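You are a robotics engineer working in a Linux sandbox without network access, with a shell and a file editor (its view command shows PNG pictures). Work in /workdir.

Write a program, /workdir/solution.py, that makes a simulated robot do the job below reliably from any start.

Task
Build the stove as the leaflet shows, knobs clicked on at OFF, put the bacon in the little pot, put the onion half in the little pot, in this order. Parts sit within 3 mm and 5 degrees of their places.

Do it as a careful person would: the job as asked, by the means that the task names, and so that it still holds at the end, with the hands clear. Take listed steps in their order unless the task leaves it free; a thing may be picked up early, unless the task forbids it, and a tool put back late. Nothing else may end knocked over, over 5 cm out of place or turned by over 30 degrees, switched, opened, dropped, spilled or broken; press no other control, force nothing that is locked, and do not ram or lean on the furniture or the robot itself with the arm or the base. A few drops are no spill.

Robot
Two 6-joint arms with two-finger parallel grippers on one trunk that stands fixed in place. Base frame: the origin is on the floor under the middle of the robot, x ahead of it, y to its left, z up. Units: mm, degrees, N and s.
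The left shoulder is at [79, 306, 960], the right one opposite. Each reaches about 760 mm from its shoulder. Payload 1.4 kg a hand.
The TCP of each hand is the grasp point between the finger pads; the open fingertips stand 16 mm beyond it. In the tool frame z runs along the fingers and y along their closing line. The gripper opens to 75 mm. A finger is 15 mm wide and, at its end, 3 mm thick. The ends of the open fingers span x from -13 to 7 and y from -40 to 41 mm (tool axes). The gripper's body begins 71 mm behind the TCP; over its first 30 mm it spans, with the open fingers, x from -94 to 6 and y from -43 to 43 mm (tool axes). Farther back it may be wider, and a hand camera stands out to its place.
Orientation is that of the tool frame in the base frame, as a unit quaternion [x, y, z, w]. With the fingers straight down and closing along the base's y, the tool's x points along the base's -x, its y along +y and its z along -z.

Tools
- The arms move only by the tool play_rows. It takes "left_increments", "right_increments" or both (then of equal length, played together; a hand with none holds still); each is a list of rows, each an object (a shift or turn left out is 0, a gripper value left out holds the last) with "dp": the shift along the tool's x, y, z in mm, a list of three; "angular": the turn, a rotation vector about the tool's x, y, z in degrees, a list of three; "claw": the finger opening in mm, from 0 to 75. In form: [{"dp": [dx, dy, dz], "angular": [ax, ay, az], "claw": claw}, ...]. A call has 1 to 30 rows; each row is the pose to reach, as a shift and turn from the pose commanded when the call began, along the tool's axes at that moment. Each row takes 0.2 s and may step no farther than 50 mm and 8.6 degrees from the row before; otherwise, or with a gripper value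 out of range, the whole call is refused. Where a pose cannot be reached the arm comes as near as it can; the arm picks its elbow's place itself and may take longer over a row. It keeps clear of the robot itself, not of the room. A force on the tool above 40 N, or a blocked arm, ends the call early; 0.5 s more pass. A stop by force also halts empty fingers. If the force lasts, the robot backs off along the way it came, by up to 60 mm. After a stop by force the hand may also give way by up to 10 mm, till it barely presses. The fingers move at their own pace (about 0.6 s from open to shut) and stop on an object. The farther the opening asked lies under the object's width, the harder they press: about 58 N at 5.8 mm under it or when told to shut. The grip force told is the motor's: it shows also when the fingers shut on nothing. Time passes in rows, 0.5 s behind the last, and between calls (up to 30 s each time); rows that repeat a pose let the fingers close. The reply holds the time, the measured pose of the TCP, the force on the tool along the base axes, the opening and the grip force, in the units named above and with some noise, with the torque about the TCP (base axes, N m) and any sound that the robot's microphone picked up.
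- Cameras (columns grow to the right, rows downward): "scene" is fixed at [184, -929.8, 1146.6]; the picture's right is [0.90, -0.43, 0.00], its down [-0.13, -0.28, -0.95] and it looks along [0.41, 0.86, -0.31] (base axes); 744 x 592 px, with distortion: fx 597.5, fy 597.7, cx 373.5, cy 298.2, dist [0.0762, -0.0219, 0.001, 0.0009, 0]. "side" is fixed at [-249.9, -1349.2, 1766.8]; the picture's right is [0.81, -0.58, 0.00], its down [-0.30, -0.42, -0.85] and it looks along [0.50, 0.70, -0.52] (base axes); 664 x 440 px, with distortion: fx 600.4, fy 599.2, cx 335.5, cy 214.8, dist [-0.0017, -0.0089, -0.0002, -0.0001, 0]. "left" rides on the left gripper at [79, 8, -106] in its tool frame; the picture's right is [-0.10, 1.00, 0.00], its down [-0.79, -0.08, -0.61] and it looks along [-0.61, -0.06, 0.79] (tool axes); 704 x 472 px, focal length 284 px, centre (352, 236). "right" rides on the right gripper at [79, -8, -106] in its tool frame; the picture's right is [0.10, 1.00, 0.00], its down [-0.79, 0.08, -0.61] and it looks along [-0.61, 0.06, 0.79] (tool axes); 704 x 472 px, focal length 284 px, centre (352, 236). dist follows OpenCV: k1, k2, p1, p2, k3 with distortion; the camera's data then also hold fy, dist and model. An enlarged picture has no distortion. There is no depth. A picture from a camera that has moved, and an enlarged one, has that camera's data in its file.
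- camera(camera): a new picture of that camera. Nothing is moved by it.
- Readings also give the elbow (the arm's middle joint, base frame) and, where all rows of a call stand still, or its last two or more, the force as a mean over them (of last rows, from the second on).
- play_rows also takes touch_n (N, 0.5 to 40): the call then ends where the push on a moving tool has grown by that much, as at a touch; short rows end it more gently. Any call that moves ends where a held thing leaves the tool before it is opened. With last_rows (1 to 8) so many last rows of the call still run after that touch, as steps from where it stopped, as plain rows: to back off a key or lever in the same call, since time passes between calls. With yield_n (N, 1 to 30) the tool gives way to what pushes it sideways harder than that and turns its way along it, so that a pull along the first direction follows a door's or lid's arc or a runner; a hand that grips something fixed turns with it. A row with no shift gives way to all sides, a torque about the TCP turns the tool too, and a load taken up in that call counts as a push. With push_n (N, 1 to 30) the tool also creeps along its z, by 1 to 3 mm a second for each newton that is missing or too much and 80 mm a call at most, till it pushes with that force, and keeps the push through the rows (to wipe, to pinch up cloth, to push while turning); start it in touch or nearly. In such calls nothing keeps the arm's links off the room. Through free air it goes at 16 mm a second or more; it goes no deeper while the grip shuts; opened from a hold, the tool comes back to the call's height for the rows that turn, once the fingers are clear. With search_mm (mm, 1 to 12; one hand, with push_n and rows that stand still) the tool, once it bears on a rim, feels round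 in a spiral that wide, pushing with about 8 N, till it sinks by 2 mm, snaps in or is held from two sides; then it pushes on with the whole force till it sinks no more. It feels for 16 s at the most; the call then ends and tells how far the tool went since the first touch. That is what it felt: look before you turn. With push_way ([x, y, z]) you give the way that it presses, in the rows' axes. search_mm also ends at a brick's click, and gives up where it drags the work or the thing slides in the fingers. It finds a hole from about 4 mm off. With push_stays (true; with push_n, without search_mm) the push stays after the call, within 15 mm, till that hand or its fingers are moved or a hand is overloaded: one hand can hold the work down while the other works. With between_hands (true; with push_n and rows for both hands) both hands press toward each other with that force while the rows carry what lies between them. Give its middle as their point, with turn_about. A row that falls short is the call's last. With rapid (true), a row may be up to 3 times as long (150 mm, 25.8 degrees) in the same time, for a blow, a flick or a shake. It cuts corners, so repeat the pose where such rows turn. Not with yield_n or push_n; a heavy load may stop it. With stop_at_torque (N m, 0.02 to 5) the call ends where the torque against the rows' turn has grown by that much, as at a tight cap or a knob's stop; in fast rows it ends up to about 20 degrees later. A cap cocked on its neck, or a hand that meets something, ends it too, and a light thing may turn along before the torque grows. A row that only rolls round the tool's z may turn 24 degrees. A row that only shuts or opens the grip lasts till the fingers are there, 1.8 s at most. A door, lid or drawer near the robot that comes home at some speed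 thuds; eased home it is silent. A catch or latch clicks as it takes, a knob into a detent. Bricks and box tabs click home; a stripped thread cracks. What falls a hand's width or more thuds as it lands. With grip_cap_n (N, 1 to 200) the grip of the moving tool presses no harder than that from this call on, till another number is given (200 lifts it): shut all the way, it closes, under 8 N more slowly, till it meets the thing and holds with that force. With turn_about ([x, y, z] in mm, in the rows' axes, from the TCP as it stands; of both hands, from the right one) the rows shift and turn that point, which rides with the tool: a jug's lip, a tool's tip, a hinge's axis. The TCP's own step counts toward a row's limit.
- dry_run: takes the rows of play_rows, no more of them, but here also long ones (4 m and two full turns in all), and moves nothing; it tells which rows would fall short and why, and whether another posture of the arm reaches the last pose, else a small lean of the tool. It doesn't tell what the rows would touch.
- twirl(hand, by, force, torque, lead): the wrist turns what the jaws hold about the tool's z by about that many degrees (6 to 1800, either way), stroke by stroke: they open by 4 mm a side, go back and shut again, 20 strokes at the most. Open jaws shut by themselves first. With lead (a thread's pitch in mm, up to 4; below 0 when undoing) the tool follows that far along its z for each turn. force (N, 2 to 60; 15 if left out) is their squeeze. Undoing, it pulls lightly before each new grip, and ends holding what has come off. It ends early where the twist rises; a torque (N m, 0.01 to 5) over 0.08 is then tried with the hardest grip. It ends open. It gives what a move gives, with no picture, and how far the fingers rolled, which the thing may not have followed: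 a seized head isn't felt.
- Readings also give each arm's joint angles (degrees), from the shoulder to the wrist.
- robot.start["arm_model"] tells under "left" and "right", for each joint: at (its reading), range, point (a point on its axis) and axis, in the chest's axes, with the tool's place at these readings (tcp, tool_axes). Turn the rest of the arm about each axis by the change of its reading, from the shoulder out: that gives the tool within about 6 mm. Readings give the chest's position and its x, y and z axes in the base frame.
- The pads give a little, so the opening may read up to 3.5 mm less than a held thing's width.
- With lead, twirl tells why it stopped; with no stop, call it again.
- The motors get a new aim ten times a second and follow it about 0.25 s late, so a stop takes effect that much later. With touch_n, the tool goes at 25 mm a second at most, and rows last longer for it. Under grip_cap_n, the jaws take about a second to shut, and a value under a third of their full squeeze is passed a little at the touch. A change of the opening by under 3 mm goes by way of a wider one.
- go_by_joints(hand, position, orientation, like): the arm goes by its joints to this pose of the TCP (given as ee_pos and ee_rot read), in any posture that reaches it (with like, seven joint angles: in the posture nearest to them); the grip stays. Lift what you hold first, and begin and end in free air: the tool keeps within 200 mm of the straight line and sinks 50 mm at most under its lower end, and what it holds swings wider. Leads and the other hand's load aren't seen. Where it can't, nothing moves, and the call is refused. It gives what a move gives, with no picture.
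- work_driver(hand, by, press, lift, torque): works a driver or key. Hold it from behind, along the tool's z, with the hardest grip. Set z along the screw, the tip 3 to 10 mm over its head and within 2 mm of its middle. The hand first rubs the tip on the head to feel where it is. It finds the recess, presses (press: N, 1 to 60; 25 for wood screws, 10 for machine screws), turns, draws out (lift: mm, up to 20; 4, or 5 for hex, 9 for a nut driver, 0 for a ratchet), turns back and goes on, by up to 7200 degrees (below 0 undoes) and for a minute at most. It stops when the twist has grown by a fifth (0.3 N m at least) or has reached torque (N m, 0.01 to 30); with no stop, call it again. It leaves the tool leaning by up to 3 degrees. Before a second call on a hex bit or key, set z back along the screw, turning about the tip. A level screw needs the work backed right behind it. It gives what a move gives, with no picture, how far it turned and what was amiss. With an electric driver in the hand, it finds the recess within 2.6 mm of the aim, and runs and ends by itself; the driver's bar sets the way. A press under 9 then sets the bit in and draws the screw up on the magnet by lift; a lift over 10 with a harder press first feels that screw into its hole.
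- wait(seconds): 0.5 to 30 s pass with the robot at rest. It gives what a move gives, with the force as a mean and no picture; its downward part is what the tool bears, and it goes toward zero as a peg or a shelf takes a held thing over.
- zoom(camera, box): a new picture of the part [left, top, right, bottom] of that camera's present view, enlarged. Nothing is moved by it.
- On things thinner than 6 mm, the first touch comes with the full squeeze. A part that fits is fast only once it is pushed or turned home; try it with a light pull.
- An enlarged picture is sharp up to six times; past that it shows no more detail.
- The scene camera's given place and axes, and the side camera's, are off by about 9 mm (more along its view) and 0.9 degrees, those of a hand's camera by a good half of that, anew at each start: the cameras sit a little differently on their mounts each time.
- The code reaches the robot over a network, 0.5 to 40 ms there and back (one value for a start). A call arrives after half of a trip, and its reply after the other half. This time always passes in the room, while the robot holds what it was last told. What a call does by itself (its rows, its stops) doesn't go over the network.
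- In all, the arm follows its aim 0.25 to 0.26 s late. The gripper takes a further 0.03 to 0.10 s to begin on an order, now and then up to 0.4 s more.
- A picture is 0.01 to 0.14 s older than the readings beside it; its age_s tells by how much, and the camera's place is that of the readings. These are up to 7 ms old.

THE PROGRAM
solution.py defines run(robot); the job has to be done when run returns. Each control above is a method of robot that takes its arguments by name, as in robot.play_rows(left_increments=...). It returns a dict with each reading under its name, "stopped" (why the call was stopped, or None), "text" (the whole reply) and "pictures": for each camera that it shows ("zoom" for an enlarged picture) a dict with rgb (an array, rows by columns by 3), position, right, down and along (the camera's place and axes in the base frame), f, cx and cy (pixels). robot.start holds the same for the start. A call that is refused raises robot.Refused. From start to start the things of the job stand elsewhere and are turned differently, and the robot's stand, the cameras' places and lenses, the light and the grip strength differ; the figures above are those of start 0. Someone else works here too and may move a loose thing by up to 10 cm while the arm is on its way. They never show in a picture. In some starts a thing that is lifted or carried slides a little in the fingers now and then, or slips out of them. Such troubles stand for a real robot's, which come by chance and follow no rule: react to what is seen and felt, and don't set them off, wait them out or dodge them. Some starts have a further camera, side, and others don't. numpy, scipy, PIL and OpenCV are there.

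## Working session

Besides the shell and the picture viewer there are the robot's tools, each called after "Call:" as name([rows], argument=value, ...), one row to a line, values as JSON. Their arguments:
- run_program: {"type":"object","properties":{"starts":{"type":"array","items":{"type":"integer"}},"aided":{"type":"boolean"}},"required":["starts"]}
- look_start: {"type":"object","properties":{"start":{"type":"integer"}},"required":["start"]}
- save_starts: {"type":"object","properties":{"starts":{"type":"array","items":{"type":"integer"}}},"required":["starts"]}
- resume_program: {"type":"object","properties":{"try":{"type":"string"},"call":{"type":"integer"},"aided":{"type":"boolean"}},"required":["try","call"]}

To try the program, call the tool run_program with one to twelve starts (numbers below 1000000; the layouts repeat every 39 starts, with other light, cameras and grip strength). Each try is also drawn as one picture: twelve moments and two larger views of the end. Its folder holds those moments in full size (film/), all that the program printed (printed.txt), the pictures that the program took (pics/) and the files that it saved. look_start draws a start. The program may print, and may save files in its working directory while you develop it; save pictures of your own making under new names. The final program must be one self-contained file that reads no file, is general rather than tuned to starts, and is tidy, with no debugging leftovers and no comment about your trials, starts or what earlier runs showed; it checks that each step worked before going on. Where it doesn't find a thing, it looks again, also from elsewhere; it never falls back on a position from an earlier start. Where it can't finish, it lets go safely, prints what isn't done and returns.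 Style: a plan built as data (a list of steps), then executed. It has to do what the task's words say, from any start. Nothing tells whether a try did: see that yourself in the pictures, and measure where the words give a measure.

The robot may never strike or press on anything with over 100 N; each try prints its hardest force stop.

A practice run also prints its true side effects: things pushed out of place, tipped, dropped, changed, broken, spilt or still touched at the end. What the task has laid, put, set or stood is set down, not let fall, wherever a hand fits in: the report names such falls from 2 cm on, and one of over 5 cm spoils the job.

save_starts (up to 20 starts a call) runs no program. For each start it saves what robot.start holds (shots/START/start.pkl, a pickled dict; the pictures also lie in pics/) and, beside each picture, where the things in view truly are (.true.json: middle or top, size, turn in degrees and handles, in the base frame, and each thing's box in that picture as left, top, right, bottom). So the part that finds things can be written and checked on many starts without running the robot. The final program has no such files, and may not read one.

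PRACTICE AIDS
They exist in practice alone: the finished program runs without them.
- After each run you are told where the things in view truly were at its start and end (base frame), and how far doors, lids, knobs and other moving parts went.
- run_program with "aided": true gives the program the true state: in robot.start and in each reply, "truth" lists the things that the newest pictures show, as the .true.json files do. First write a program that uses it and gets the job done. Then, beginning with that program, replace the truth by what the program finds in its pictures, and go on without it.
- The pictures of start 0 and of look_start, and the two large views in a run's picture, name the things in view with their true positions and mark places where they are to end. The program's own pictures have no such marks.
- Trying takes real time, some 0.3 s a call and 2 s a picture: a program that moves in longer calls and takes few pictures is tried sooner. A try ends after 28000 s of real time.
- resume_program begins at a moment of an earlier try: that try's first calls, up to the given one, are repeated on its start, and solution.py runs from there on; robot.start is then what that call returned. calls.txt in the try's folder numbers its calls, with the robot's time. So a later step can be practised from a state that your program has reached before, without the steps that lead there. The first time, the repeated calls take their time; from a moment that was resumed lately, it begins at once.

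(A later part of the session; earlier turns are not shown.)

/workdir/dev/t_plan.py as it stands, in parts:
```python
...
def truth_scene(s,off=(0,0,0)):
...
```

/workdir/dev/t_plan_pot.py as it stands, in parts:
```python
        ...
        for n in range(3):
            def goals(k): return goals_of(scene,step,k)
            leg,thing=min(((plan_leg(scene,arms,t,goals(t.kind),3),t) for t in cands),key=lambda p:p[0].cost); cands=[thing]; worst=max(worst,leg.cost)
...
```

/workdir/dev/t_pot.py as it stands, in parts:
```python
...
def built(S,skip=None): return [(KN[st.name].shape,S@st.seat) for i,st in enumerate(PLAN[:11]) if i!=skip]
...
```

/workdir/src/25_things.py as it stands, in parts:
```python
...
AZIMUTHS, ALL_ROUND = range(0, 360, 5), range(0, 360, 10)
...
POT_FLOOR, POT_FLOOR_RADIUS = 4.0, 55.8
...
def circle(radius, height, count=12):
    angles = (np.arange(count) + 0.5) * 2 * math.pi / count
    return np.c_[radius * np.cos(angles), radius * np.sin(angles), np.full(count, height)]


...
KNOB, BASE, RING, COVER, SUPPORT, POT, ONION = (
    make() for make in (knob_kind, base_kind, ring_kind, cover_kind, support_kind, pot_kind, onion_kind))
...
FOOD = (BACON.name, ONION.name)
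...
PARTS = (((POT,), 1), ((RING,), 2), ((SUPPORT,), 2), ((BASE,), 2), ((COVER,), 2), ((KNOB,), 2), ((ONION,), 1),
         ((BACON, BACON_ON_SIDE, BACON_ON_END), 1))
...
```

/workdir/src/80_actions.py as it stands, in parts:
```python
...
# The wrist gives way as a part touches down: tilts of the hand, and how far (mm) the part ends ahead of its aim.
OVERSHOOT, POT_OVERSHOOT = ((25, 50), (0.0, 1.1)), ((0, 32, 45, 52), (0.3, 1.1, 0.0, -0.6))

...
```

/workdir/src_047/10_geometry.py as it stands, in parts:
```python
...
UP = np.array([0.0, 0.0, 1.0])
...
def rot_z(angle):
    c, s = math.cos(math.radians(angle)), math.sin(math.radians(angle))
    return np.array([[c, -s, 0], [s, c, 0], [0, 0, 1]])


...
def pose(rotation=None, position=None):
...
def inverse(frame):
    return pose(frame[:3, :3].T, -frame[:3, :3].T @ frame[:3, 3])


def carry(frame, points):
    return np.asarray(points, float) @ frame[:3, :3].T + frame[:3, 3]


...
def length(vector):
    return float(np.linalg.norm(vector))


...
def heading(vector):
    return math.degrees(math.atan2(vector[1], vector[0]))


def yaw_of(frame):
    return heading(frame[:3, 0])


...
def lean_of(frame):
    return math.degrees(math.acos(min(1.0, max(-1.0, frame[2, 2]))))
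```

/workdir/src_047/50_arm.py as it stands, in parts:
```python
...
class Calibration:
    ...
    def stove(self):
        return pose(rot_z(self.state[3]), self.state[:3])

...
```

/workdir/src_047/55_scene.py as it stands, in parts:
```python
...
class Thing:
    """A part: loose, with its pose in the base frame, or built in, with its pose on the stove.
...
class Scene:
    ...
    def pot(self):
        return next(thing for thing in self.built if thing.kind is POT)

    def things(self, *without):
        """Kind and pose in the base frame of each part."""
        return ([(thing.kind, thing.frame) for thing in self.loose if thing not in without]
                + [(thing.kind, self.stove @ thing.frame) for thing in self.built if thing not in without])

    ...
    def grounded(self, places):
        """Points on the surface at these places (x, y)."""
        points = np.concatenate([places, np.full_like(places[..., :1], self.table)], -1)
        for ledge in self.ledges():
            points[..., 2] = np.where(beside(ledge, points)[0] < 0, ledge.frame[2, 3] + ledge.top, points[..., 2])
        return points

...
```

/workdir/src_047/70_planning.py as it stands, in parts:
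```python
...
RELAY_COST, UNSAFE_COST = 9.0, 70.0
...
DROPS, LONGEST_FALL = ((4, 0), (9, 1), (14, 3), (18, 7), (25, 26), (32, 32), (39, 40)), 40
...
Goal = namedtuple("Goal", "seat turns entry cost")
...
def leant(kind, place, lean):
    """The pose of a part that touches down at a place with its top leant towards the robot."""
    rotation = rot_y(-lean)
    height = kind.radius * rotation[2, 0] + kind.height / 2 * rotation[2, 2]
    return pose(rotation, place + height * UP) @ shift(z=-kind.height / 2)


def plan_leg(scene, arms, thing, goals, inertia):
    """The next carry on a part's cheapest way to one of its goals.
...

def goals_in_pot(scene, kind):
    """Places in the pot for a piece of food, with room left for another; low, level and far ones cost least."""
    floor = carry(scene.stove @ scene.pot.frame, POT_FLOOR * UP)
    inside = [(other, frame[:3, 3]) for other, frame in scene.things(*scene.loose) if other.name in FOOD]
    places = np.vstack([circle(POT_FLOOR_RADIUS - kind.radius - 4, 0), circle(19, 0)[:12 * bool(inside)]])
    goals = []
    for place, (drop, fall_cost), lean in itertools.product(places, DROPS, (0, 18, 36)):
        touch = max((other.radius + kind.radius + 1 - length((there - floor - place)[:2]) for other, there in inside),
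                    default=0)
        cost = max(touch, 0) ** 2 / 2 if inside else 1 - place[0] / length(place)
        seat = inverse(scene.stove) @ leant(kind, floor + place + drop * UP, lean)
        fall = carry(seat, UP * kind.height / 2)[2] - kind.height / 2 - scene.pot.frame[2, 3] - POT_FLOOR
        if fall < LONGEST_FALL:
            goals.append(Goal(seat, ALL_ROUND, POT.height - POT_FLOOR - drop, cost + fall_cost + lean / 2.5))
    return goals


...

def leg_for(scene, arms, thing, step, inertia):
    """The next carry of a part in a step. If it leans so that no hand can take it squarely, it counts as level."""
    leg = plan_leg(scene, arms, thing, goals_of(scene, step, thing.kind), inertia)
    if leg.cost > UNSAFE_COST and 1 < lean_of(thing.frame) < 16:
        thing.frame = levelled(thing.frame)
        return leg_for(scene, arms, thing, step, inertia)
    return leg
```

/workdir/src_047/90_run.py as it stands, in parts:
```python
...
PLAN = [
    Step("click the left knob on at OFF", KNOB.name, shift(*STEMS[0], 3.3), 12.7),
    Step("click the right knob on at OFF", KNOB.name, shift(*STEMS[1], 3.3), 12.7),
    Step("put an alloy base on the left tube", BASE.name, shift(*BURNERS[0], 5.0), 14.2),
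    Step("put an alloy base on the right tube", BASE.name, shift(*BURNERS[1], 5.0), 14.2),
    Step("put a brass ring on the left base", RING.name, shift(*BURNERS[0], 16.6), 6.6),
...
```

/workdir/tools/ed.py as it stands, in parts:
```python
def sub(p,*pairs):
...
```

```bash
cd /workdir; export OMP_NUM_THREADS=1 OPENBLAS_NUM_THREADS=1; cat > dev/t_potdeep3.py <<'E'
import sys
sys.argv=['x','046_*','047_*','048_*']
import io,contextlib
with contextlib.redirect_stdout(io.StringIO()): exec(open('/workdir/dev/t_potdeep2.py').read())
Q=[r for r in R if np.isfinite(r['off'][0]) and r['d0']>19 and r['tilt']<45.5]
for r in Q:
    ov=np.interp(r['tilt'],*(((0,32,52),(0.3,1.8,-0.6)) if r['run'][:3]=='046' else ((0,32,45),(0.3,1.1,0.0))))
    r['raw']=r['off'][0]+ov
for r in sorted(Q,key=lambda r:r['tilt']): print(r['run'],r['i'],r['h'][0],int(r['side']),'t%.0f d%.0f raw %.1f aside %.1f yaw %.0f'%(r['tilt'],r['d0'],r['raw'],r['off'][1],r['yaw']))
for lo,hi in ((0,12),(12,26),(26,35),(35,39),(39,46)):
    O=np.array([(r['raw'],r['off'][1],r['yaw']) for r in Q if lo<=r['tilt']<hi]); print(lo,hi,len(O),O.mean(0),O.std(0))
E
python dev/t_potdeep3.py
```

```text
048_start444 52 l 1 t0 d23 raw 0.8 aside 0.9 yaw 0
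047_start392 73 l -1 t0 d25 raw 1.6 aside -0.4 yaw -0
046_start325 32 l 1 t0 d21 raw 1.1 aside 0.0 yaw 1
046_start325 40 l -1 t0 d27 raw 0.5 aside -2.2 yaw 1
048_start431 63 l 1 t0 d25 raw 0.8 aside -0.2 yaw 0
047_start392 67 l 1 t1 d25 raw 2.4 aside 0.9 yaw 0
046_start325 46 l -1 t1 d21 raw -0.3 aside -0.1 yaw -0
046_start317 37 l -1 t8 d21 raw 0.6 aside -1.4 yaw 1
046_start317 32 l -1 t8 d26 raw 0.7 aside -1.4 yaw -0
046_start317 27 l 1 t15 d22 raw 0.2 aside -0.6 yaw 0
046_start324 25 r 1 t16 d20 raw 0.3 aside -0.6 yaw 1
046_start324 35 r 1 t16 d19 raw 0.3 aside -0.6 yaw 1
048_start447 53 l 1 t16 d25 raw -0.1 aside -0.7 yaw 1
046_start324 30 r -1 t21 d25 raw -0.1 aside -0.1 yaw 1
046_start324 20 r -1 t27 d24 raw 1.0 aside 2.2 yaw -0
046_start313 36 l 1 t27 d24 raw 0.7 aside 0.5 yaw 0
046_start313 43 l 1 t27 d20 raw 0.8 aside 0.6 yaw -1
047_start355 58 l 1 t31 d27 raw 1.8 aside 0.7 yaw 1
048_start433 50 l 1 t32 d22 raw 2.4 aside -1.5 yaw 0
046_start320 29 r 1 t32 d25 raw 0.3 aside -1.7 yaw -2
046_start320 19 r 1 t32 d23 raw 0.3 aside -1.7 yaw 0
047_start355 53 l 1 t32 d22 raw 1.0 aside -1.4 yaw 3
046_start329 19 l -1 t33 d23 raw 1.9 aside -0.7 yaw 1
048_start456 48 r -1 t36 d23 raw 1.4 aside -1.4 yaw -0
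046_start353 20 l -1 t36 d22 raw 2.0 aside -1.2 yaw 1
046_start315 26 l -1 t36 d20 raw 1.5 aside -0.7 yaw -0
046_start325 22 r -1 t36 d24 raw 1.2 aside 1.6 yaw -1
046_start315 31 l -1 t36 d24 raw 1.5 aside -0.7 yaw 3
047_start392 63 l -1 t36 d21 raw 1.7 aside -2.6 yaw -2
048_start431 59 l -1 t36 d24 raw 2.3 aside -1.8 yaw 1
047_start339 47 r -1 t36 d24 raw 2.1 aside -0.8 yaw -0
047_start365 49 r -1 t40 d21 raw 0.3 aside -1.4 yaw -1
047_start357 60 l 1 t40 d23 raw -0.3 aside -0.6 yaw -2
046_start319 31 r -1 t40 d22 raw 0.8 aside -0.0 yaw -0
046_start319 20 r -1 t40 d23 raw 0.9 aside 1.4 yaw -0
048_start444 47 l 1 t40 d24 raw 2.5 aside 0.7 yaw -1
046_start313 23 r -1 t41 d24 raw -0.1 aside 0.6 yaw 1
048_start447 48 r -1 t43 d21 raw 1.2 aside -2.0 yaw -1
048_start432 50 l 1 t43 d23 raw 1.5 aside -0.8 yaw 0
048_start435 50 r -1 t43 d20 raw 2.7 aside 1.8 yaw -0
046_start315 21 l 1 t43 d25 raw 1.2 aside -0.0 yaw 0
0 12 9 [ 0.89 -0.43  0.33] [0.72 0.99 0.47]
12 26 5 [ 0.12 -0.54  0.8 ] [0.17 0.21 0.4 ]
26 35 9 [ 1.12 -0.35  0.22] [0.69 1.3  1.31]
35 39 8 [ 1.71 -0.95  0.25] [0.37 1.14 1.39]
39 46 10 [ 1.1  -0.04 -0.4 ] [0.95 1.14 0.8 ]
```

```bash
cd /workdir; for r in 048_start456 047_start339 048_start429 048_start458; do echo == $r;  awk '/STEP put the bacon/{f=1} f' runs/$r/dbg.txt | grep -v "line up" | grep -E "STEP|leg|lowered|in hand|TROUBLE|check" | cut -c1-190; done; cat tools/foodlow.py | head -30
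```

```text
== 048_start456
STEP put the bacon in the little pot 551.48
 leg bacon right 11.99 tilt 41.00 final True [-28.31  18.45 158.47 -36.67  86.7   -4.18] [28.76 57.52 51.3  31.88 95.15  6.91]
 leg bacon right 10.46 tilt 41.00 final True [-29.14  16.13 159.07 -34.6   86.32  -5.23] [28.76 57.52 51.3  31.88 95.15  6.91]
   in hand #52 bacon 0.83 119 [-0.32  0.15  5.28  0.48 10.65  0.28] lean 9.33 z 915.30
   lowered [-3.73 -0.92 -0.64  0.08  0.71  0.28] (-0.50 -0.30 1.10)
   check #53 bacon 0.64 0 [  -8.4    -2.3    -5.34    0.26    1.6  -178.52] lean 1.04 z 846.34
STEP put the onion half in the little pot 599.54
 leg onion half right 47.58 tilt 22.00 final True [ -6.59  28.57 124.6    6.46  91.63   2.82] [ 29.49  43.56  68.42  31.99  93.25 -13.86]
 leg onion half right 42.91 tilt 22.00 final True [ -7.35  27.52 125.59   6.46  91.06   2.23] [ 32.7   44.58  67.24  32.93 106.11  16.81]
   in hand #55 onion half 0.72 71 [ 0.4   0.19  0.02  0.03 -0.34 -0.19] lean 18.05 z 923.50
   lowered [-0.02 -1.15  1.87  0.03  0.37  0.41] (-0.10 0.70 1.80)
   check #56 onion half 0.68 0 [ -1.85  -2.28 -38.76   3.17  17.8  -19.83] lean 0.04 z 847.86
STEP see that the little pot still sits right 635.06
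   check #57 little pot 0.63 274 [ -1.69   0.2   -0.74   0.28   0.1  179.86] lean 0.19 z 843.16
== 047_start339
STEP put the bacon in the little pot 509.20
 leg bacon right 12.16 tilt 41.00 final True [-28.54  18.65 158.58 -36.95  86.58  -4.22] [28.78 57.71 51.2  31.77 95.1   6.96]
 leg bacon right 10.18 tilt 41.00 final True [-29.13  16.93 158.72 -35.09  86.42  -5.14] [28.78 57.71 51.2  31.77 95.1   6.96]
   in hand #51 bacon 0.78 119 [-2.67  1.41  8.04 -0.26  9.71 -0.6 ] lean 8.39 z 912.78
   lowered [-1.79  0.12  0.78  0.47  0.68  0.33] (1.30 -0.30 1.90)
   check #52 bacon 0.66 0 [-13.37  -4.47  -5.39   1.21  -0.4    1.9 ] lean 1.27 z 845.48
STEP put the onion half in the little pot 551.08
 leg onion half right 57.61 tilt 16.00 final True [ -7.35  32.38 117.05  16.98  85.55 -16.99] [ 32.01  51.21  52.77  46.51 103.91  17.75]
 leg onion half right 50.85 tilt 16.00 final True [ -7.79  31.16 118.26  16.84  85.31 -17.38] [ 31.98  51.38  52.9   46.2  103.9   17.72]
   in hand #54 onion half 0.72 75 [ 0.26  0.01  0.01 -0.21 -0.43  0.11] lean 18.33 z 924.11
   lowered [ 1.74  0.46  7.32  0.53 -0.13  0.22] (5.20 3.50 -0.20)
   lowered [ 2.03  0.38 -0.88  0.51 -0.14  0.21] (3.10 2.50 1.10)
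   check #55 onion half 0.68 0 [ -1.19  -0.07 -38.75   0.13  18.06   0.03] lean 0.14 z 847.16
STEP see that the little pot still sits right 588.04
   check #56 little pot 0.64 286 [  -1.92    0.8    -0.72   -0.31    0.01 -179.7 ] lean 0.20 z 842.32
== 048_start429
STEP put the bacon in the little pot 711.49
 leg bacon right 22.03 tilt 44.00 final True [ 10.34  25.83 136.92  -6.11 129.85  82.74] [25.25 63.24 49.03  8.34 91.33 -9.14]
 leg bacon right 19.96 tilt 44.00 final True [ 11.17  28.43 128.74   7.88 132.87  87.13] [25.25 63.24 49.03  8.34 91.33 -9.14]
   in hand #60 bacon 0.66 136 [-0.94 -0.73  2.2   1.4  -2.62 -0.04] lean 20.84 z 922.34
   lowered [ 1.71  1.18  4.34  0.11 -0.58 -0.07] (-0.60 -0.40 1.20)
   lowered [ 1.71  1.18  4.18  0.11 -0.59 -0.06] (1.90 1.10 1.10)
   lowered [ 1.32  0.92 -6.   -0.08 -0.18 -0.07] (0.00 0.60 0.70)
   check #61 bacon 0.64 0 [ -0.38   0.84 -19.65  -0.1   18.75  -2.49] lean 0.89 z 843.95
STEP put the onion half in the little pot 761.40
 leg onion half right 49.24 tilt 41.00 final True [ -6.44  41.53 110.24 -12.    92.76   2.36] [ 30.49  55.12  60.06   8.99 109.22   9.09]
 leg onion half right 44.65 tilt 37.00 final True [ -6.75  42.35 104.83  -3.28  92.12   2.5 ] [ 30.15  58.67  50.85  18.74 108.27  10.21]
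   in hand #63 onion half 0.78 55 [-0.02  0.31  0.41 -0.55  1.26  0.16] lean 17.03 z 931.14
   lowered [ 2.61  0.6   3.19  0.19 -0.03 -0.03] (0.60 1.20 1.80)
   lowered [ 2.17 -0.26  0.73  0.17  0.   -0.08] (7.00 3.80 -0.50)
   check #64 onion half 0.64 0 [  0.54   1.54 -38.69   3.12  17.75 -19.83] lean 0.07 z 847.23
STEP see that the little pot still sits right 800.88
   check #65 little pot 0.64 293 [-1.48  0.69 -0.06 -0.23 -0.05  1.69] lean 0.23 z 842.92
== 048_start458
STEP put the bacon in the little pot 655.70
 leg bacon right 16.00 tilt 41.00 final True [-17.56  33.38 118.54  -5.92  83.11   5.52] [24.32 58.98 55.65  9.36 90.89 -9.35]
 leg bacon right 14.64 tilt 41.00 final True [-21.06  33.42 120.8   -9.78  73.71   3.99] [24.32 58.98 55.65  9.36 90.89 -9.35]
   in hand #58 bacon 0.73 113 [-1.38  0.53  3.58  0.16  1.43  1.11] lean 16.15 z 918.90
   lowered [-1.15  0.53  0.47 -0.53  0.52  0.07] (-0.20 0.70 1.40)
   check #59 bacon 0.69 0 [ 14.68   5.37 -23.6   -8.38  48.15  88.65] lean 31.00 z 835.39
STEP put the onion half in the little pot 704.48
 leg onion half right 40.64 tilt 16.00 final True [-8.56 58.21 67.44 39.56 90.63  1.32] [ 27.83  57.96  51.66  22.29 105.77  -0.95]
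 leg onion half right 37.34 tilt 16.00 final True [-8.46 57.3  68.65 39.41 90.59  1.43] [ 27.83  57.96  51.66  22.29 105.77  -0.95]
   in hand #61 onion half 0.60 81 [-1.26  0.12 -0.05 -0.1  -0.92 -0.07] lean 37.77 z 937.40
   lowered [-0.93 -1.19 -0.88  0.02  0.68  0.87] (-1.40 -0.30 2.10)
   check #62 onion half 0.32 0 [ 30.71   6.14 -31.54  -0.74  45.87 -33.95] lean 15.23 z 847.26
   check #63 onion half 0.36 0 [ 24.59   7.93 -29.08  -8.56  49.7  -36.73] lean 23.82 z 849.66
STEP see that the little pot still sits right 754.09
   check #64 little pot 0.64 296 [-0.38  0.18  0.31 -0.38 -0.    0.73] lean 0.38 z 844.13
import glob,re,sys
import numpy as np
R=[]
for f in sorted(sum((glob.glob(f'/workdir/runs/{p}/dbg.txt') for p in sys.argv[1:]),[])):
    lines=open(f).read().splitlines(); leg=None; out=[]
    for l in lines:
        if l.startswith(' leg '): leg=l; n=0
        if 'lowered' in l and leg and 'final True' in leg and ('bacon' in leg or 'onion' in leg):
            v=[float(x) for x in re.findall(r'-?\d+\.?\d*',l)]
            m=re.search(r'(left|right) ([\d.]+) tilt ([\d.]+)',leg)
            out.append('%s %s c%.0f t%.0f xy%.1f z%.1f F%.0f,%.0f'%(leg.split()[1][:3],m[1][0],float(m[2]),float(m[3]),np.hypot(v[0],v[1]),v[2],np.hypot(v[6],v[7]),v[8])); R.append(v[2])
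    print(f.split('/')[-2],' | '.join(out))
print(np.mean(R),np.std(R))
```

Call:
save_starts(starts=[20,21,22,23,24,25,26,27,28,29,30,31,32,33,34,35,36,37,38])

```text
shots/20: start.pkl, pics/000_scene.true.json, pics/000_right.true.json, pics/000_left.true.json, pics/000_side.true.json
shots/21: start.pkl, pics/000_scene.true.json, pics/000_right.true.json, pics/000_left.true.json, pics/000_side.true.json
shots/22: start.pkl, pics/000_scene.true.json, pics/000_right.true.json, pics/000_left.true.json, pics/000_side.true.json
shots/23: start.pkl, pics/000_scene.true.json, pics/000_right.true.json, pics/000_left.true.json, pics/000_side.true.json
shots/24: start.pkl, pics/000_scene.true.json, pics/000_right.true.json, pics/000_left.true.json, pics/000_side.true.json
shots/25: start.pkl, pics/000_scene.true.json, pics/000_right.true.json, pics/000_left.true.json, pics/000_side.true.json
shots/26: start.pkl, pics/000_scene.true.json, pics/000_right.true.json, pics/000_left.true.json, pics/000_side.true.json
shots/27: start.pkl, pics/000_scene.true.json, pics/000_right.true.json, pics/000_left.true.json, pics/000_side.true.json
shots/28: start.pkl, pics/000_scene.true.json, pics/000_right.true.json, pics/000_left.true.json, pics/000_side.true.json
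shots/29: start.pkl, pics/000_scene.true.json, pics/000_right.true.json, pics/000_left.true.json, pics/000_side.true.json
shots/30: start.pkl, pics/000_scene.true.json, pics/000_right.true.json, pics/000_left.true.json, pics/000_side.true.json
shots/31: start.pkl, pics/000_scene.true.json, pics/000_right.true.json, pics/000_left.true.json, pics/000_side.true.json
shots/32: start.pkl, pics/000_scene.true.json, pics/000_right.true.json, pics/000_left.true.json, pics/000_side.true.json
shots/33: start.pkl, pics/000_scene.true.json, pics/000_right.true.json, pics/000_left.true.json, pics/000_side.true.json
shots/34: start.pkl, pics/000_scene.true.json, pics/000_right.true.json, pics/000_left.true.json, pics/000_side.true.json
shots/35: start.pkl, pics/000_scene.true.json, pics/000_right.true.json, pics/000_left.true.json, pics/000_side.true.json
shots/36: start.pkl, pics/000_scene.true.json, pics/000_right.true.json, pics/000_left.true.json, pics/000_side.true.json
shots/37: start.pkl, pics/000_scene.true.json, pics/000_right.true.json, pics/000_left.true.json, pics/000_side.true.json
shots/38: start.pkl, pics/000_scene.true.json, pics/000_right.true.json, pics/000_left.true.json, pics/000_side.true.json
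```

```bash
cd /workdir; cd tools && python - <<'E'
from ed import sub
sub('80_actions.py',('((0, 32, 45, 52), (0.3, 1.1, 0.0, -0.6))','((20, 35, 44, 52), (0.5, 1.4, 0.9, -0.6))'))
E
cd ..; python tools/build.py; cp -r src src_048; cat src/45_gripper.py | sed -n 1,75p; cat src/90_run.py
```

```text
2262 lines
# ---------------------------------------------------------------- the gripper

# A finger's corners in the tool frame, with y counted from its pad.
FINGER_FRONT = np.array([(6, 0, 14.1), (6, 2.6, 14.1), (5.6, 7.6, -11.9), (6.6, 23.5, -52.9)])
FINGER_BACK = np.array([(-6.8, 0, 14.1), (-43.5, 1.7, -28.2), (-95, 0, -53)])
OPEN = 75.0


def on_finger(points, width, side):
    return (np.asarray(points, float) + [0, width / 2, 0]) * [1, side, 1]


def finger_edges(width):
    """The edges of both fingers that the hand's camera sees."""
    shape, facing = Shape(1.5), (1, 0, -1)
    for side in (-1, 1):
        corners = on_finger(np.vstack([FINGER_BACK[1::-1], FINGER_FRONT]), width, side)
        for i in range(5):
            shape.line(corners[i], corners[i + 1], facing, facing, spacing=0.7 if i == 2 else None)
    return shape


def gripper_mask(view, tool, width):
    """The pixels that the hand itself covers."""
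    hulls = [[(x, y, z) for x, z in ((8, -61), (8, -100), (-95, -72), (-95, -100)) for y in (-62, 62)]]
    for side in (-1, 1):
        waist = [FINGER_FRONT[2], (6, 0, -12), (-30, 0, -12)]
        hulls.append(on_finger([*FINGER_FRONT[:2], FINGER_BACK[0], *waist], width, side))
        hulls.append(on_finger([*waist, FINGER_FRONT[3], (6, 0, -62), (6, 23, -72), *FINGER_BACK[1:], (-95, 0, -62)],
                               width, side))
    mask = np.ones(view.rgb.shape[:2], np.uint8)
    for hull in hulls:
        pixels = np.clip(view.project(carry(tool, hull)), -20000, 20000).astype(np.int32)
        cv2.fillConvexPoly(mask, cv2.convexHull(pixels), 0)
    return (cv2.distanceTransform(mask, cv2.DIST_L2, 3) < view.f / 90 + 1).astype(np.uint8)


def camera_mount(picture, nominal, width):
    """The camera's true pose in the tool frame, from where the open fingers show in its picture."""
    view, fingers = View(picture, nominal), [(finger_edges(width), HOME)]
    depths = [pose(None, nominal[:3, 2] * depth) for depth in range(-12, 13, 3)]
    fits = [refine([view], fingers, HOME, spread(5, 0.4), reach=1.5, start=frame)
            for _, frame in slide(view, fingers, depths, 14, grain=0.5, keep=4)]
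    return inverse(max(fits, key=lambda fit: fit.score).frame) @ nominal


def hand_points(width):
    """Rows of point (tool frame) and padding that stand for the hand with its camera."""
    rows = []
    for side, z in itertools.product((-1, 1), (16, 12, 8, *range(3, -54, -7))):
        thickness = np.interp(-z, -FINGER_FRONT[1:, 2], FINGER_FRONT[1:, 1])
        back = np.interp(-z, (-16, 28, 41, 53), (-6.8, -43.5, -62, -95))
        section = [(x, thickness, z) for x in np.linspace(6, back, 1 + math.ceil((6 - back) / 14))]
        rows += [(*point, 0.0) for point in on_finger([*section, (6, 0, z), (back, 0, z)], width, side)]
    rows += [(x, y, -66, 6) for x in (2, -44, -90) for y in range(-56, 57, 16)]
    rows += [(x, 0, -113, 12) for x in (20, 40, 60)]
    rows += [(87 + x, y, -111 + z, 6) for x, z in ((-16, -2), (16, 2), (2, -16), (-2, 16)) for y in (-19, 0, 19)]
    return np.array(rows + [(-44, 0, z, 40) for z in (-110, -166, -240)] + [(-95, 0, -180, 45)])


# ---------------------------------------------------------------- the plan

# seat is the part's pose on the stove (None: in the pot); entry is how high above it the part meets its guide.
# A step marked again looks at a part that is in its place already, and sets it anew only if it has shifted.
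Step = namedtuple("Step", "words name seat entry again", defaults=(False,))

PLAN = [
    Step("click the left knob on at OFF", KNOB.name, shift(*STEMS[0], 3.3), 12.7),
    Step("click the right knob on at OFF", KNOB.name, shift(*STEMS[1], 3.3), 12.7),
    Step("put an alloy base on the left tube", BASE.name, shift(*BURNERS[0], 5.0), 14.2),
    Step("put an alloy base on the right tube", BASE.name, shift(*BURNERS[1], 5.0), 14.2),
    Step("put a brass ring on the left base", RING.name, shift(*BURNERS[0], 16.6), 6.6),
    Step("put a brass ring on the right base", RING.name, shift(*BURNERS[1], 16.6), 6.6),
    Step("put a black cover on the left ring", COVER.name, shift(*BURNERS[0], 23.8), 4.5),
    Step("put a black cover on the right ring", COVER.name, shift(*BURNERS[1], 23.8), 4.5),
    Step("put a pan support round the left burner", SUPPORT.name, shift(*BURNERS[0], 0.0), 4.9),
    Step("put a pan support round the right burner", SUPPORT.name, shift(*BURNERS[1], 0.0), 4.9),
    Step("put the little pot on the right support", POT.name, shift(*BURNERS[1], 49.9), 0.0),
    Step("put the bacon in the little pot", BACON.name, None, 0.0),
    Step("put the onion half in the little pot", ONION.name, None, 0.0),
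    Step("see that the little pot still sits right", POT.name, shift(*BURNERS[1], 49.9), 0.0, True),
]


def run(robot):
    robot = debug_start(robot)  #DBG
    builder, done = Builder(robot), 0
    if builder.persist(builder.survey):
        while done < len(PLAN) and builder.persist(builder.work_on, PLAN[done]):
            done += 1
    builder.persist(builder.retire)
    for step in PLAN[done:]:
        print("not done:", step.words)
```

```bash
cd /workdir; export OMP_NUM_THREADS=1 OPENBLAS_NUM_THREADS=1; cat > dev/t_food2.py <<'E'
import sys
args=sys.argv[1:]; sys.argv=['x']
__name__='m'
exec(open('/workdir/dev/t_plan.py').read())
def built_scene(s):
    scene,arms=truth_scene(s)
    for step in PLAN[:-3]:
        c=[t for t in scene.loose if t.kind.name==step.name]
        if c: scene.loose.remove(c[0])
        k={k[0].name:k[0] for k,_ in PARTS}[step.name]
        scene.built.append(Thing(k,step.seat))
    return scene,arms
def desc(scene,leg):
    f=scene.stove@leg.landing; c=carry(f,UP*14)-(scene.stove@scene.pot.frame)[:3,3]
    return '%s%.0f%s t%.0f l%.0f fall%.0f @%.0f'%(leg.arm.hand[0],leg.cost,'' if leg.final else '>',180-lean_of(leg.hold),lean_of(f),c[2]-18,heading(c))
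if __name__=='m' and args:
  for s in map(int,args):
    scene,arms=built_scene(s); print('layout',s,'pot',(scene.stove@scene.pot.frame)[:3,3])
    b=[t for t in scene.loose if t.kind.name=='bacon'][0]; o=[t for t in scene.loose if t.kind is ONION][0]
    G=goals_in_pot(scene,b.kind); floor=carry(scene.stove@scene.pot.frame,POT_FLOOR*UP)
    def ang(g): return round(heading(carry(scene.stove@g.seat,UP*b.kind.height/2)-floor)/15)*15
    for a in sorted({ang(g) for g in G}):
        lb=plan_leg(scene,arms,b,[g for g in G if ang(g)==a],0)
        g=[g for g in G if ang(g)==a][0]
        scene.loose.remove(b); bb=Thing(b.kind,pose(rot_z(yaw_of(lb.landing if lb.final else g.seat)),(*carry(g.seat,UP*14)[:2],53.9))); scene.built.append(bb)
        lo=plan_leg(scene,arms,o,goals_in_pot(scene,ONION),0)
        print('  ',a,'bacon',desc(scene,lb),'| onion',desc(scene,lo),'| sum %.0f'%(lb.cost+lo.cost),flush=True)
        scene.built.remove(bb); scene.loose.append(b)
E
(python dev/t_food2.py 27 0 4 > /tmp/a.txt 2>&1 &  python dev/t_food2.py 29 6 14 > /tmp/b.txt 2>&1; wait); cat /tmp/a.txt /tmp/b.txt
```

```text
layout 27 pot [583.43  -5.5  841.9 ]
   -165 bacon r17 t33 l0 fall18 @-165 | onion r7 t41 l0 fall9 @15 | sum 24
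   -135 bacon r16 t33 l0 fall18 @-135 | onion r8 t41 l0 fall9 @45 | sum 24
   -105 bacon r18 t22 l18 fall21 @-105 | onion r9 t44 l0 fall9 @45 | sum 26
   -75 bacon r16 t22 l18 fall16 @-75 | onion r10 t44 l0 fall9 @45 | sum 25
   -45 bacon r15 t41 l0 fall9 @-45 | onion r17 t50 l0 fall14 @75 | sum 32
   -15 bacon r11 t28 l18 fall11 @-15 | onion r27 t0 l36 fall24 @165 | sum 38
   15 bacon r9 t44 l0 fall4 @15 | onion r29 t0 l36 fall24 @165 | sum 38
   45 bacon r9 t44 l0 fall4 @45 | onion r23 t22 l18 fall24 @-105 | sum 32
   75 bacon r12 t44 l0 fall9 @75 | onion r20> t8 l0 fall-106 @-169 | sum 32
   105 bacon r16 t41 l0 fall9 @105 | onion r16 t28 l18 fall15 @-15 | sum 32
   135 bacon r24> t8 l0 fall-106 @168 | onion r9 t44 l0 fall9 @15 | sum 33
   165 bacon r24 t22 l18 fall25 @165 | onion r8 t44 l0 fall9 @15 | sum 32
layout 0 pot [662.84  -5.97 841.9 ]
   -165 bacon r31 t33 l18 fall25 @-165 | onion r23 t44 l18 fall24 @15 | sum 54
   -135 bacon r30 t33 l18 fall25 @-135 | onion r23 t44 l18 fall24 @15 | sum 53
   -105 bacon r24 t33 l18 fall25 @-105 | onion r23 t44 l18 fall24 @15 | sum 47
   -75 bacon r23 t22 l36 fall26 @-76 | onion r45 t44 l18 fall24 @15 | sum 68
   -45 bacon r21 t41 l18 fall21 @-45 | onion r48 t47 l0 fall39 @-165 | sum 69
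   -15 bacon r18 t44 l18 fall16 @-15 | onion r45 t50 l0 fall32 @-165 | sum 64
   15 bacon r19 t44 l18 fall16 @15 | onion r43 t50 l0 fall32 @-165 | sum 62
   45 bacon r22 t44 l18 fall21 @45 | onion r42 t33 l18 fall31 @-135 | sum 64
   75 bacon r27 t41 l18 fall25 @75 | onion r44 t37 l18 fall38 @-105 | sum 71
   105 bacon r34> t16 l0 fall-106 @-158 | onion r32 t28 l36 fall28 @-15 | sum 66
   135 bacon r38> t8 l0 fall-106 @-169 | onion r23 t44 l18 fall24 @15 | sum 61
   165 bacon r40> t8 l0 fall-106 @-169 | onion r22 t41 l18 fall24 @-15 | sum 62
layout 4 pot [613.  143.  841.9]
   -165 bacon l11 t28 l0 fall14 @-165 | onion l6 t44 l0 fall9 @-15 | sum 17
   -135 bacon l19 t22 l18 fall21 @-135 | onion l7 t44 l0 fall9 @-15 | sum 26
   -105 bacon l11 t41 l0 fall9 @-105 | onion l8 t44 l0 fall9 @15 | sum 19
   -75 bacon l6 t41 l0 fall4 @-75 | onion l17 t50 l0 fall14 @45 | sum 23
   -45 bacon l4 t41 l0 fall4 @-45 | onion r29> t8 l0 fall-97 @-138 | sum 33
   -15 bacon l3 t41 l0 fall4 @-15 | onion r31> t8 l0 fall-97 @-138 | sum 33
   15 bacon l3 t41 l0 fall4 @15 | onion r32> t8 l0 fall-97 @-138 | sum 35
   45 bacon l6 t41 l0 fall4 @45 | onion l16 t50 l0 fall14 @-75 | sum 22
   75 bacon l11 t41 l0 fall9 @75 | onion l8 t44 l0 fall9 @-45 | sum 19
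   105 bacon l16 t22 l18 fall21 @105 | onion l7 t44 l0 fall9 @-45 | sum 23
   135 bacon l11 t28 l0 fall14 @135 | onion l6 t44 l0 fall9 @-15 | sum 17
   165 bacon l9 t28 l0 fall14 @165 | onion l6 t44 l0 fall9 @-15 | sum 15
layout 29 pot [663.   -7.  841.9]
   -165 bacon r29 t33 l18 fall25 @-165 | onion r23 t44 l18 fall24 @15 | sum 52
   -135 bacon r27 t33 l18 fall25 @-135 | onion r23 t44 l18 fall24 @15 | sum 50
   -105 bacon r21 t33 l18 fall25 @-105 | onion r23 t44 l18 fall24 @15 | sum 44
   -75 bacon r21 t41 l18 fall25 @-75 | onion r43 t44 l18 fall31 @45 | sum 64
   -45 bacon r16 t41 l18 fall21 @-45 | onion r48 t47 l0 fall39 @-165 | sum 65
   -15 bacon r14 t44 l18 fall11 @-15 | onion r45 t50 l0 fall32 @-165 | sum 59
   15 bacon r15 t44 l18 fall16 @15 | onion r43 t50 l0 fall32 @-165 | sum 57
   45 bacon r17 t47 l18 fall21 @45 | onion r42 t33 l18 fall31 @-135 | sum 59
   75 bacon r22 t47 l18 fall25 @75 | onion r44 t37 l18 fall38 @-105 | sum 66
   105 bacon r34> t0 l0 fall-106 @-164 | onion r32 t28 l36 fall28 @-15 | sum 66
   135 bacon r39> t0 l0 fall-106 @-164 | onion r23 t44 l18 fall24 @15 | sum 62
   165 bacon r40 t16 l36 fall30 @165 | onion r22 t41 l18 fall24 @-15 | sum 61
layout 6 pot [613.   43.  841.9]
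   -165 bacon r30 t28 l18 fall25 @-165 | onion l8 t47 l0 fall9 @-15 | sum 38
   -135 bacon r25 t28 l18 fall25 @-135 | onion l9 t47 l0 fall9 @-15 | sum 34
   -105 bacon r25 t28 l18 fall25 @-105 | onion l15 t50 l0 fall14 @15 | sum 39
   -75 bacon l9 t47 l0 fall4 @-75 | onion r29 t41 l18 fall24 @45 | sum 39
   -45 bacon l7 t44 l0 fall4 @-45 | onion l33 t37 l0 fall25 @135 | sum 40
   -15 bacon l6 t44 l0 fall4 @-15 | onion l32 t37 l0 fall25 @165 | sum 39
   15 bacon l8 t47 l0 fall4 @15 | onion l35 t37 l0 fall25 @165 | sum 42
   45 bacon l14 t47 l0 fall9 @45 | onion l19 t50 l0 fall18 @-75 | sum 34
   75 bacon r22> t8 l0 fall-97 @-121 | onion l9 t47 l0 fall9 @-45 | sum 31
   105 bacon r26> t0 l0 fall-106 @-164 | onion l8 t47 l0 fall9 @-15 | sum 34
   135 bacon r26> t0 l0 fall-106 @-171 | onion l7 t47 l0 fall9 @-15 | sum 33
   165 bacon r25> t0 l0 fall-106 @-171 | onion l7 t47 l0 fall9 @-15 | sum 33
layout 14 pot [563.   43.  841.9]
   -165 bacon r17 t33 l0 fall18 @-165 | onion r8 t47 l0 fall9 @45 | sum 25
   -135 bacon r16 t33 l0 fall18 @-135 | onion r8 t41 l0 fall9 @45 | sum 24
   -105 bacon l11 t44 l0 fall9 @-105 | onion r8 t44 l0 fall9 @45 | sum 19
   -75 bacon l6 t41 l0 fall4 @-75 | onion r9 t47 l0 fall9 @45 | sum 15
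   -45 bacon l4 t41 l0 fall4 @-45 | onion r16 t50 l0 fall14 @75 | sum 20
   -15 bacon l3 t41 l0 fall4 @-15 | onion r31> t8 l0 fall-97 @-143 | sum 34
   15 bacon l5 t41 l0 fall4 @15 | onion r31 t22 l18 fall24 @-135 | sum 36
   45 bacon r8 t44 l0 fall4 @45 | onion r21> t8 l0 fall-97 @-121 | sum 29
   75 bacon r10 t44 l0 fall4 @75 | onion r18> t8 l0 fall-97 @-121 | sum 28
   105 bacon r14 t44 l0 fall9 @105 | onion r17> t8 l0 fall-97 @-143 | sum 32
   135 bacon l16 t33 l0 fall18 @135 | onion r10 t44 l0 fall9 @15 | sum 26
   165 bacon l16 t33 l0 fall18 @165 | onion r9 t44 l0 fall9 @45 | sum 24
```

```bash
cd /workdir; export OMP_NUM_THREADS=1 OPENBLAS_NUM_THREADS=1; grep -n "def things" -A8 src/55_scene.py; grep -n "def pot" -B1 -A4 src/55_scene.py; grep -n "goals_of\|goals_in_pot" src/*.py dev/debug.py; cd tools && python - <<'E'
from ed import sub
s=open('../src/70_planning.py').read()
a=s.index('def goals_in_pot'); b=s.index('def leg_for')
new='''def goals_over(scene, kind, place, cost=0.0):
    """The goals for a piece of food over a place, given from the pot's middle; low and level ones cost least."""
    floor, goals = carry(scene.stove @ scene.pot.frame, POT_FLOOR * UP), []
    for (drop, fall_cost), lean in itertools.product(DROPS, (0, 18, 36)):
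        seat = leant(kind, floor + place + drop * UP, lean)
        if carry(seat, UP * kind.height / 2)[2] - kind.height / 2 - floor[2] < LONGEST_FALL:
            entry = POT.height - POT_FLOOR - drop
            goals.append(Goal(inverse(scene.stove) @ seat, ALL_ROUND, entry, cost + fall_cost + lean / 2.5))
    return goals


def goals_in_pot(scene, arms, kind):
    """The goals for a piece of food. It keeps off the other piece, or leaves a place that is easy to reach for it."""
    def by_wall(food):
        return circle(POT_FLOOR_RADIUS - food.radius - 4, 0)

    def is_other(food):
        return food.name in FOOD and food.name != kind.name

    def with_other(place, food, there, cost):
        return min(cost, UNSAFE_COST) + max(food.radius + kind.radius + 1 - length((there - place)[:2]), 0) ** 2 / 2

    middle = (scene.stove @ scene.pot.frame)[:3, 3]
    inside = [(food, frame[:3, 3] - middle, 0.0) for food, frame in scene.things(*scene.loose) if is_other(food)]
    to_come = [(thing.kind, there, plan_leg(scene, arms, thing, goals_over(scene, thing.kind, there), 0).cost)
               for thing in scene.loose if is_other(thing.kind) for there in by_wall(thing.kind)]
    places = np.vstack([by_wall(kind), circle(19, 0)[:12 * len(inside)]])
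    costs = [min((with_other(place, *other) for other in inside + to_come), default=0.0) for place in places]
    return [goal for place, cost in zip(places, costs) for goal in goals_over(scene, kind, place, cost - min(costs))]


def goals_of(scene, arms, step, kind):
    if step.seat is None:
        return goals_in_pot(scene, arms, kind)
    return [Goal(step.seat, range(0, 360, kind.period or 10), step.entry, 0.0)]


'''
open('../src/70_planning.py','w').write(s[:a]+new+s[b:])
sub('70_planning.py',('goals_of(scene, step, thing.kind), inertia)','goals_of(scene, arms, step, thing.kind), inertia)'))
E
cd ..; python tools/build.py; sed -i 's/goals_of(scene,step,k)/goals_of(scene,arms,step,k)/' dev/t_plan.py dev/t_plan_pot.py
cat > dev/t_food3.py <<'E'
import sys
args=sys.argv[1:]; sys.argv=['x']
src=open('/workdir/dev/t_food2.py').read().replace("args=sys.argv[1:]; sys.argv=['x']","keep=args; args=[]")
exec(src)
for s in map(int,keep):
    scene,arms=built_scene(s); out=[]
    for step in PLAN[-3:-1]:
        c=[t for t in scene.loose if t.kind.name==step.name]
        if not c: out.append('none'); continue
        t=c[0]
        for n in range(3):
            t0=time.time(); leg=leg_for(scene,arms,t,step,0); out.append('%s %s (%.0fs)'%(step.name[:5],desc(scene,leg) if leg.final else '%s%.0f>l%.0f'%(leg.arm.hand[0],leg.cost,lean_of(leg.landing)),time.time()-t0))
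            if leg.final:
                scene.loose.remove(t); t.frame=pose(rot_z(yaw_of(leg.landing)),(*carry(leg.landing,UP*14)[:2],53.9)); scene.built.append(t); break
            f=scene.stove@leg.landing; t.frame=pose(rot_z(yaw_of(f)),scene.grounded(f[None,:2,3])[0])
    print(s,(scene.stove@scene.pot.frame)[:2,3].round(),' | '.join(out),flush=True)
E
(python dev/t_food3.py $(seq 0 2 38) > /tmp/a.txt 2>&1 &  python dev/t_food3.py $(seq 1 2 38) > /tmp/b.txt 2>&1; wait); cat /tmp/a.txt /tmp/b.txt | sort -n
```

```text
65:    def things(self, *without):
66-        """Kind and pose in the base frame of each part."""
67-        return ([(thing.kind, thing.frame) for thing in self.loose if thing not in without]
68-                + [(thing.kind, self.stove @ thing.frame) for thing in self.built if thing not in without])
69-
70-    def build_in(self, thing, seat):
71-        self.loose.remove(thing)
72-        self.built.append(thing)
73-        thing.frame = seat
61-    @property
62:    def pot(self):
63-        return next(thing for thing in self.built if thing.kind is POT)
64-
65-    def things(self, *without):
66-        """Kind and pose in the base frame of each part."""
src/70_planning.py:128:def goals_in_pot(scene, kind):
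src/70_planning.py:145:def goals_of(scene, step, kind):
src/70_planning.py:147:        return goals_in_pot(scene, kind)
src/70_planning.py:153:    leg = plan_leg(scene, arms, thing, goals_of(scene, step, thing.kind), inertia)
2276 lines
0 [663.  -6.] bacon r23 t33 l18 fall25 @-105 (10s) | onion r23 t44 l18 fall24 @15 (2s)
1 [563.  43.] bacon l11 t50 l0 fall9 @-75 (24s) | onion r9 t47 l0 fall9 @45 (2s)
2 [386. 253.] bacon r12>l0 (19s) | bacon l2 t0 l0 fall4 @165 (14s) | onion l7 t41 l0 fall9 @-15 (1s)
3 [549. 195.] bacon l3 t8 l0 fall4 @165 (11s) | onion l4 t28 l0 fall9 @-15 (1s)
4 [613. 143.] bacon l7 t28 l0 fall14 @165 (12s) | onion l6 t44 l0 fall9 @-15 (1s)
5 [563. 193.] bacon l3 t16 l0 fall9 @165 (12s) | onion l4 t33 l0 fall9 @-15 (1s)
6 [613.  43.] bacon r21>l0 (9s) | bacon r11 t53 l0 fall4 @75 (8s) | onion l8 t47 l0 fall9 @-45 (1s)
7 [563.  43.] bacon r9 t44 l0 fall4 @75 (14s) | onion l8 t44 l0 fall9 @-45 (1s)
8 [416. 150.] bacon l4 t41 l0 fall4 @-45 (23s) | onion r8 t44 l0 fall9 @75 (1s)
9 [513.  43.] bacon l5 t41 l0 fall4 @-45 (12s) | onion r10 t44 l0 fall9 @75 (2s)
10 [474. 141.] bacon l2 t8 l0 fall4 @165 (21s) | onion l6 t41 l0 fall9 @-15 (1s)
11 [463. 193.] bacon l6 t37 l0 fall4 @-15 (7s) | onion l5 t8 l0 fall9 @165 (1s)
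12 [463.  43.] bacon r14>l0 (22s) | bacon l2 t8 l0 fall4 @165 (21s) | onion r8 t28 l0 fall9 @-15 (1s)
13 [443. 161.] bacon r12>l0 (30s) | bacon l2 t0 l0 fall4 @165 (24s) | onion r10 t44 l0 fall9 @45 (1s)
14 [563.  43.] bacon l5 t41 l0 fall4 @-75 (25s) | onion r9 t47 l0 fall9 @45 (2s)
15 [513. 143.] bacon l3 t16 l0 fall9 @165 (7s) | onion l4 t28 l0 fall9 @-15 (1s)
16 [463.  43.] bacon r12>l0 (19s) | bacon l2 t8 l0 fall4 @165 (15s) | onion l6 t41 l0 fall9 @-15 (1s)
17 [472. 143.] bacon l3 t16 l0 fall9 @165 (22s) | onion l4 t28 l0 fall9 @-15 (1s)
18 [513. 143.] bacon l9 t22 l0 fall9 @165 (13s) | onion l6 t41 l0 fall9 @-15 (1s)
19 [463. 143.] bacon l9 t44 l0 fall4 @-45 (23s) | onion l9 t22 l0 fall14 @135 (1s)
20 [523. 207.] bacon l3 t16 l0 fall9 @165 (17s) | onion l6 t41 l0 fall9 @-15 (1s)
21 [563.  43.] bacon l6 t44 l0 fall4 @-75 (24s) | onion r10 t47 l0 fall9 @45 (2s)
22 [513. 193.] bacon l2 t8 l0 fall4 @165 (6s) | onion l4 t28 l0 fall9 @-15 (1s)
23 [463.  43.] bacon l15 t53 l0 fall4 @-45 (17s) | onion r12 t44 l0 fall9 @75 (1s)
24 [513.  43.] bacon r8 t28 l0 fall14 @-135 (14s) | onion r6 t33 l0 fall9 @45 (1s)
25 [563. 231.] bacon l6 t22 l0 fall9 @165 (28s) | onion r16>l0 (3s) | onion l4 t28 l0 fall9 @-15 (1s)
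26 [563. 143.] bacon l12 t44 l0 fall4 @45 (15s) | onion l10 t44 l0 fall9 @-75 (2s)
27 [583.  -5.] bacon r15 t33 l0 fall18 @-165 (13s) | onion r7 t41 l0 fall9 @15 (1s)
28 [513.  43.] bacon l7 t44 l0 fall4 @-45 (14s) | onion r11 t44 l0 fall9 @75 (2s)
29 [663.  -7.] bacon r20 t33 l18 fall25 @-105 (11s) | onion r23 t44 l18 fall24 @15 (2s)
30 [563.  43.] bacon r9 t44 l0 fall4 @75 (13s) | onion l7 t44 l0 fall9 @-45 (1s)
31 [566. 141.] bacon l11 t41 l0 fall4 @45 (14s) | onion l13 t44 l0 fall9 @-75 (2s)
32 [463. 193.] bacon l4 t33 l0 fall4 @-15 (8s) | onion l3 t8 l0 fall9 @165 (1s)
33 [513. 143.] bacon l11 t37 l0 fall4 @-105 (18s) | onion l8 t44 l0 fall9 @15 (2s)
34 [463. 193.] bacon l3 t16 l0 fall9 @165 (7s) | onion l4 t28 l0 fall9 @-15 (1s)
35 [513.  93.] bacon l5 t37 l0 fall4 @-75 (13s) | onion r12 t44 l0 fall9 @45 (2s)
36 [550. 245.] bacon l13 t44 l0 fall9 @-75 (7s) | onion l10 t16 l0 fall14 @105 (2s)
37 [513.  93.] bacon l3 t16 l0 fall9 @165 (15s) | onion l6 t41 l0 fall9 @-15 (1s)
38 [470. 141.] bacon l6 t10 l0 fall4 @-165 (23s) | onion l5 t33 l0 fall4 @15 (2s)
```

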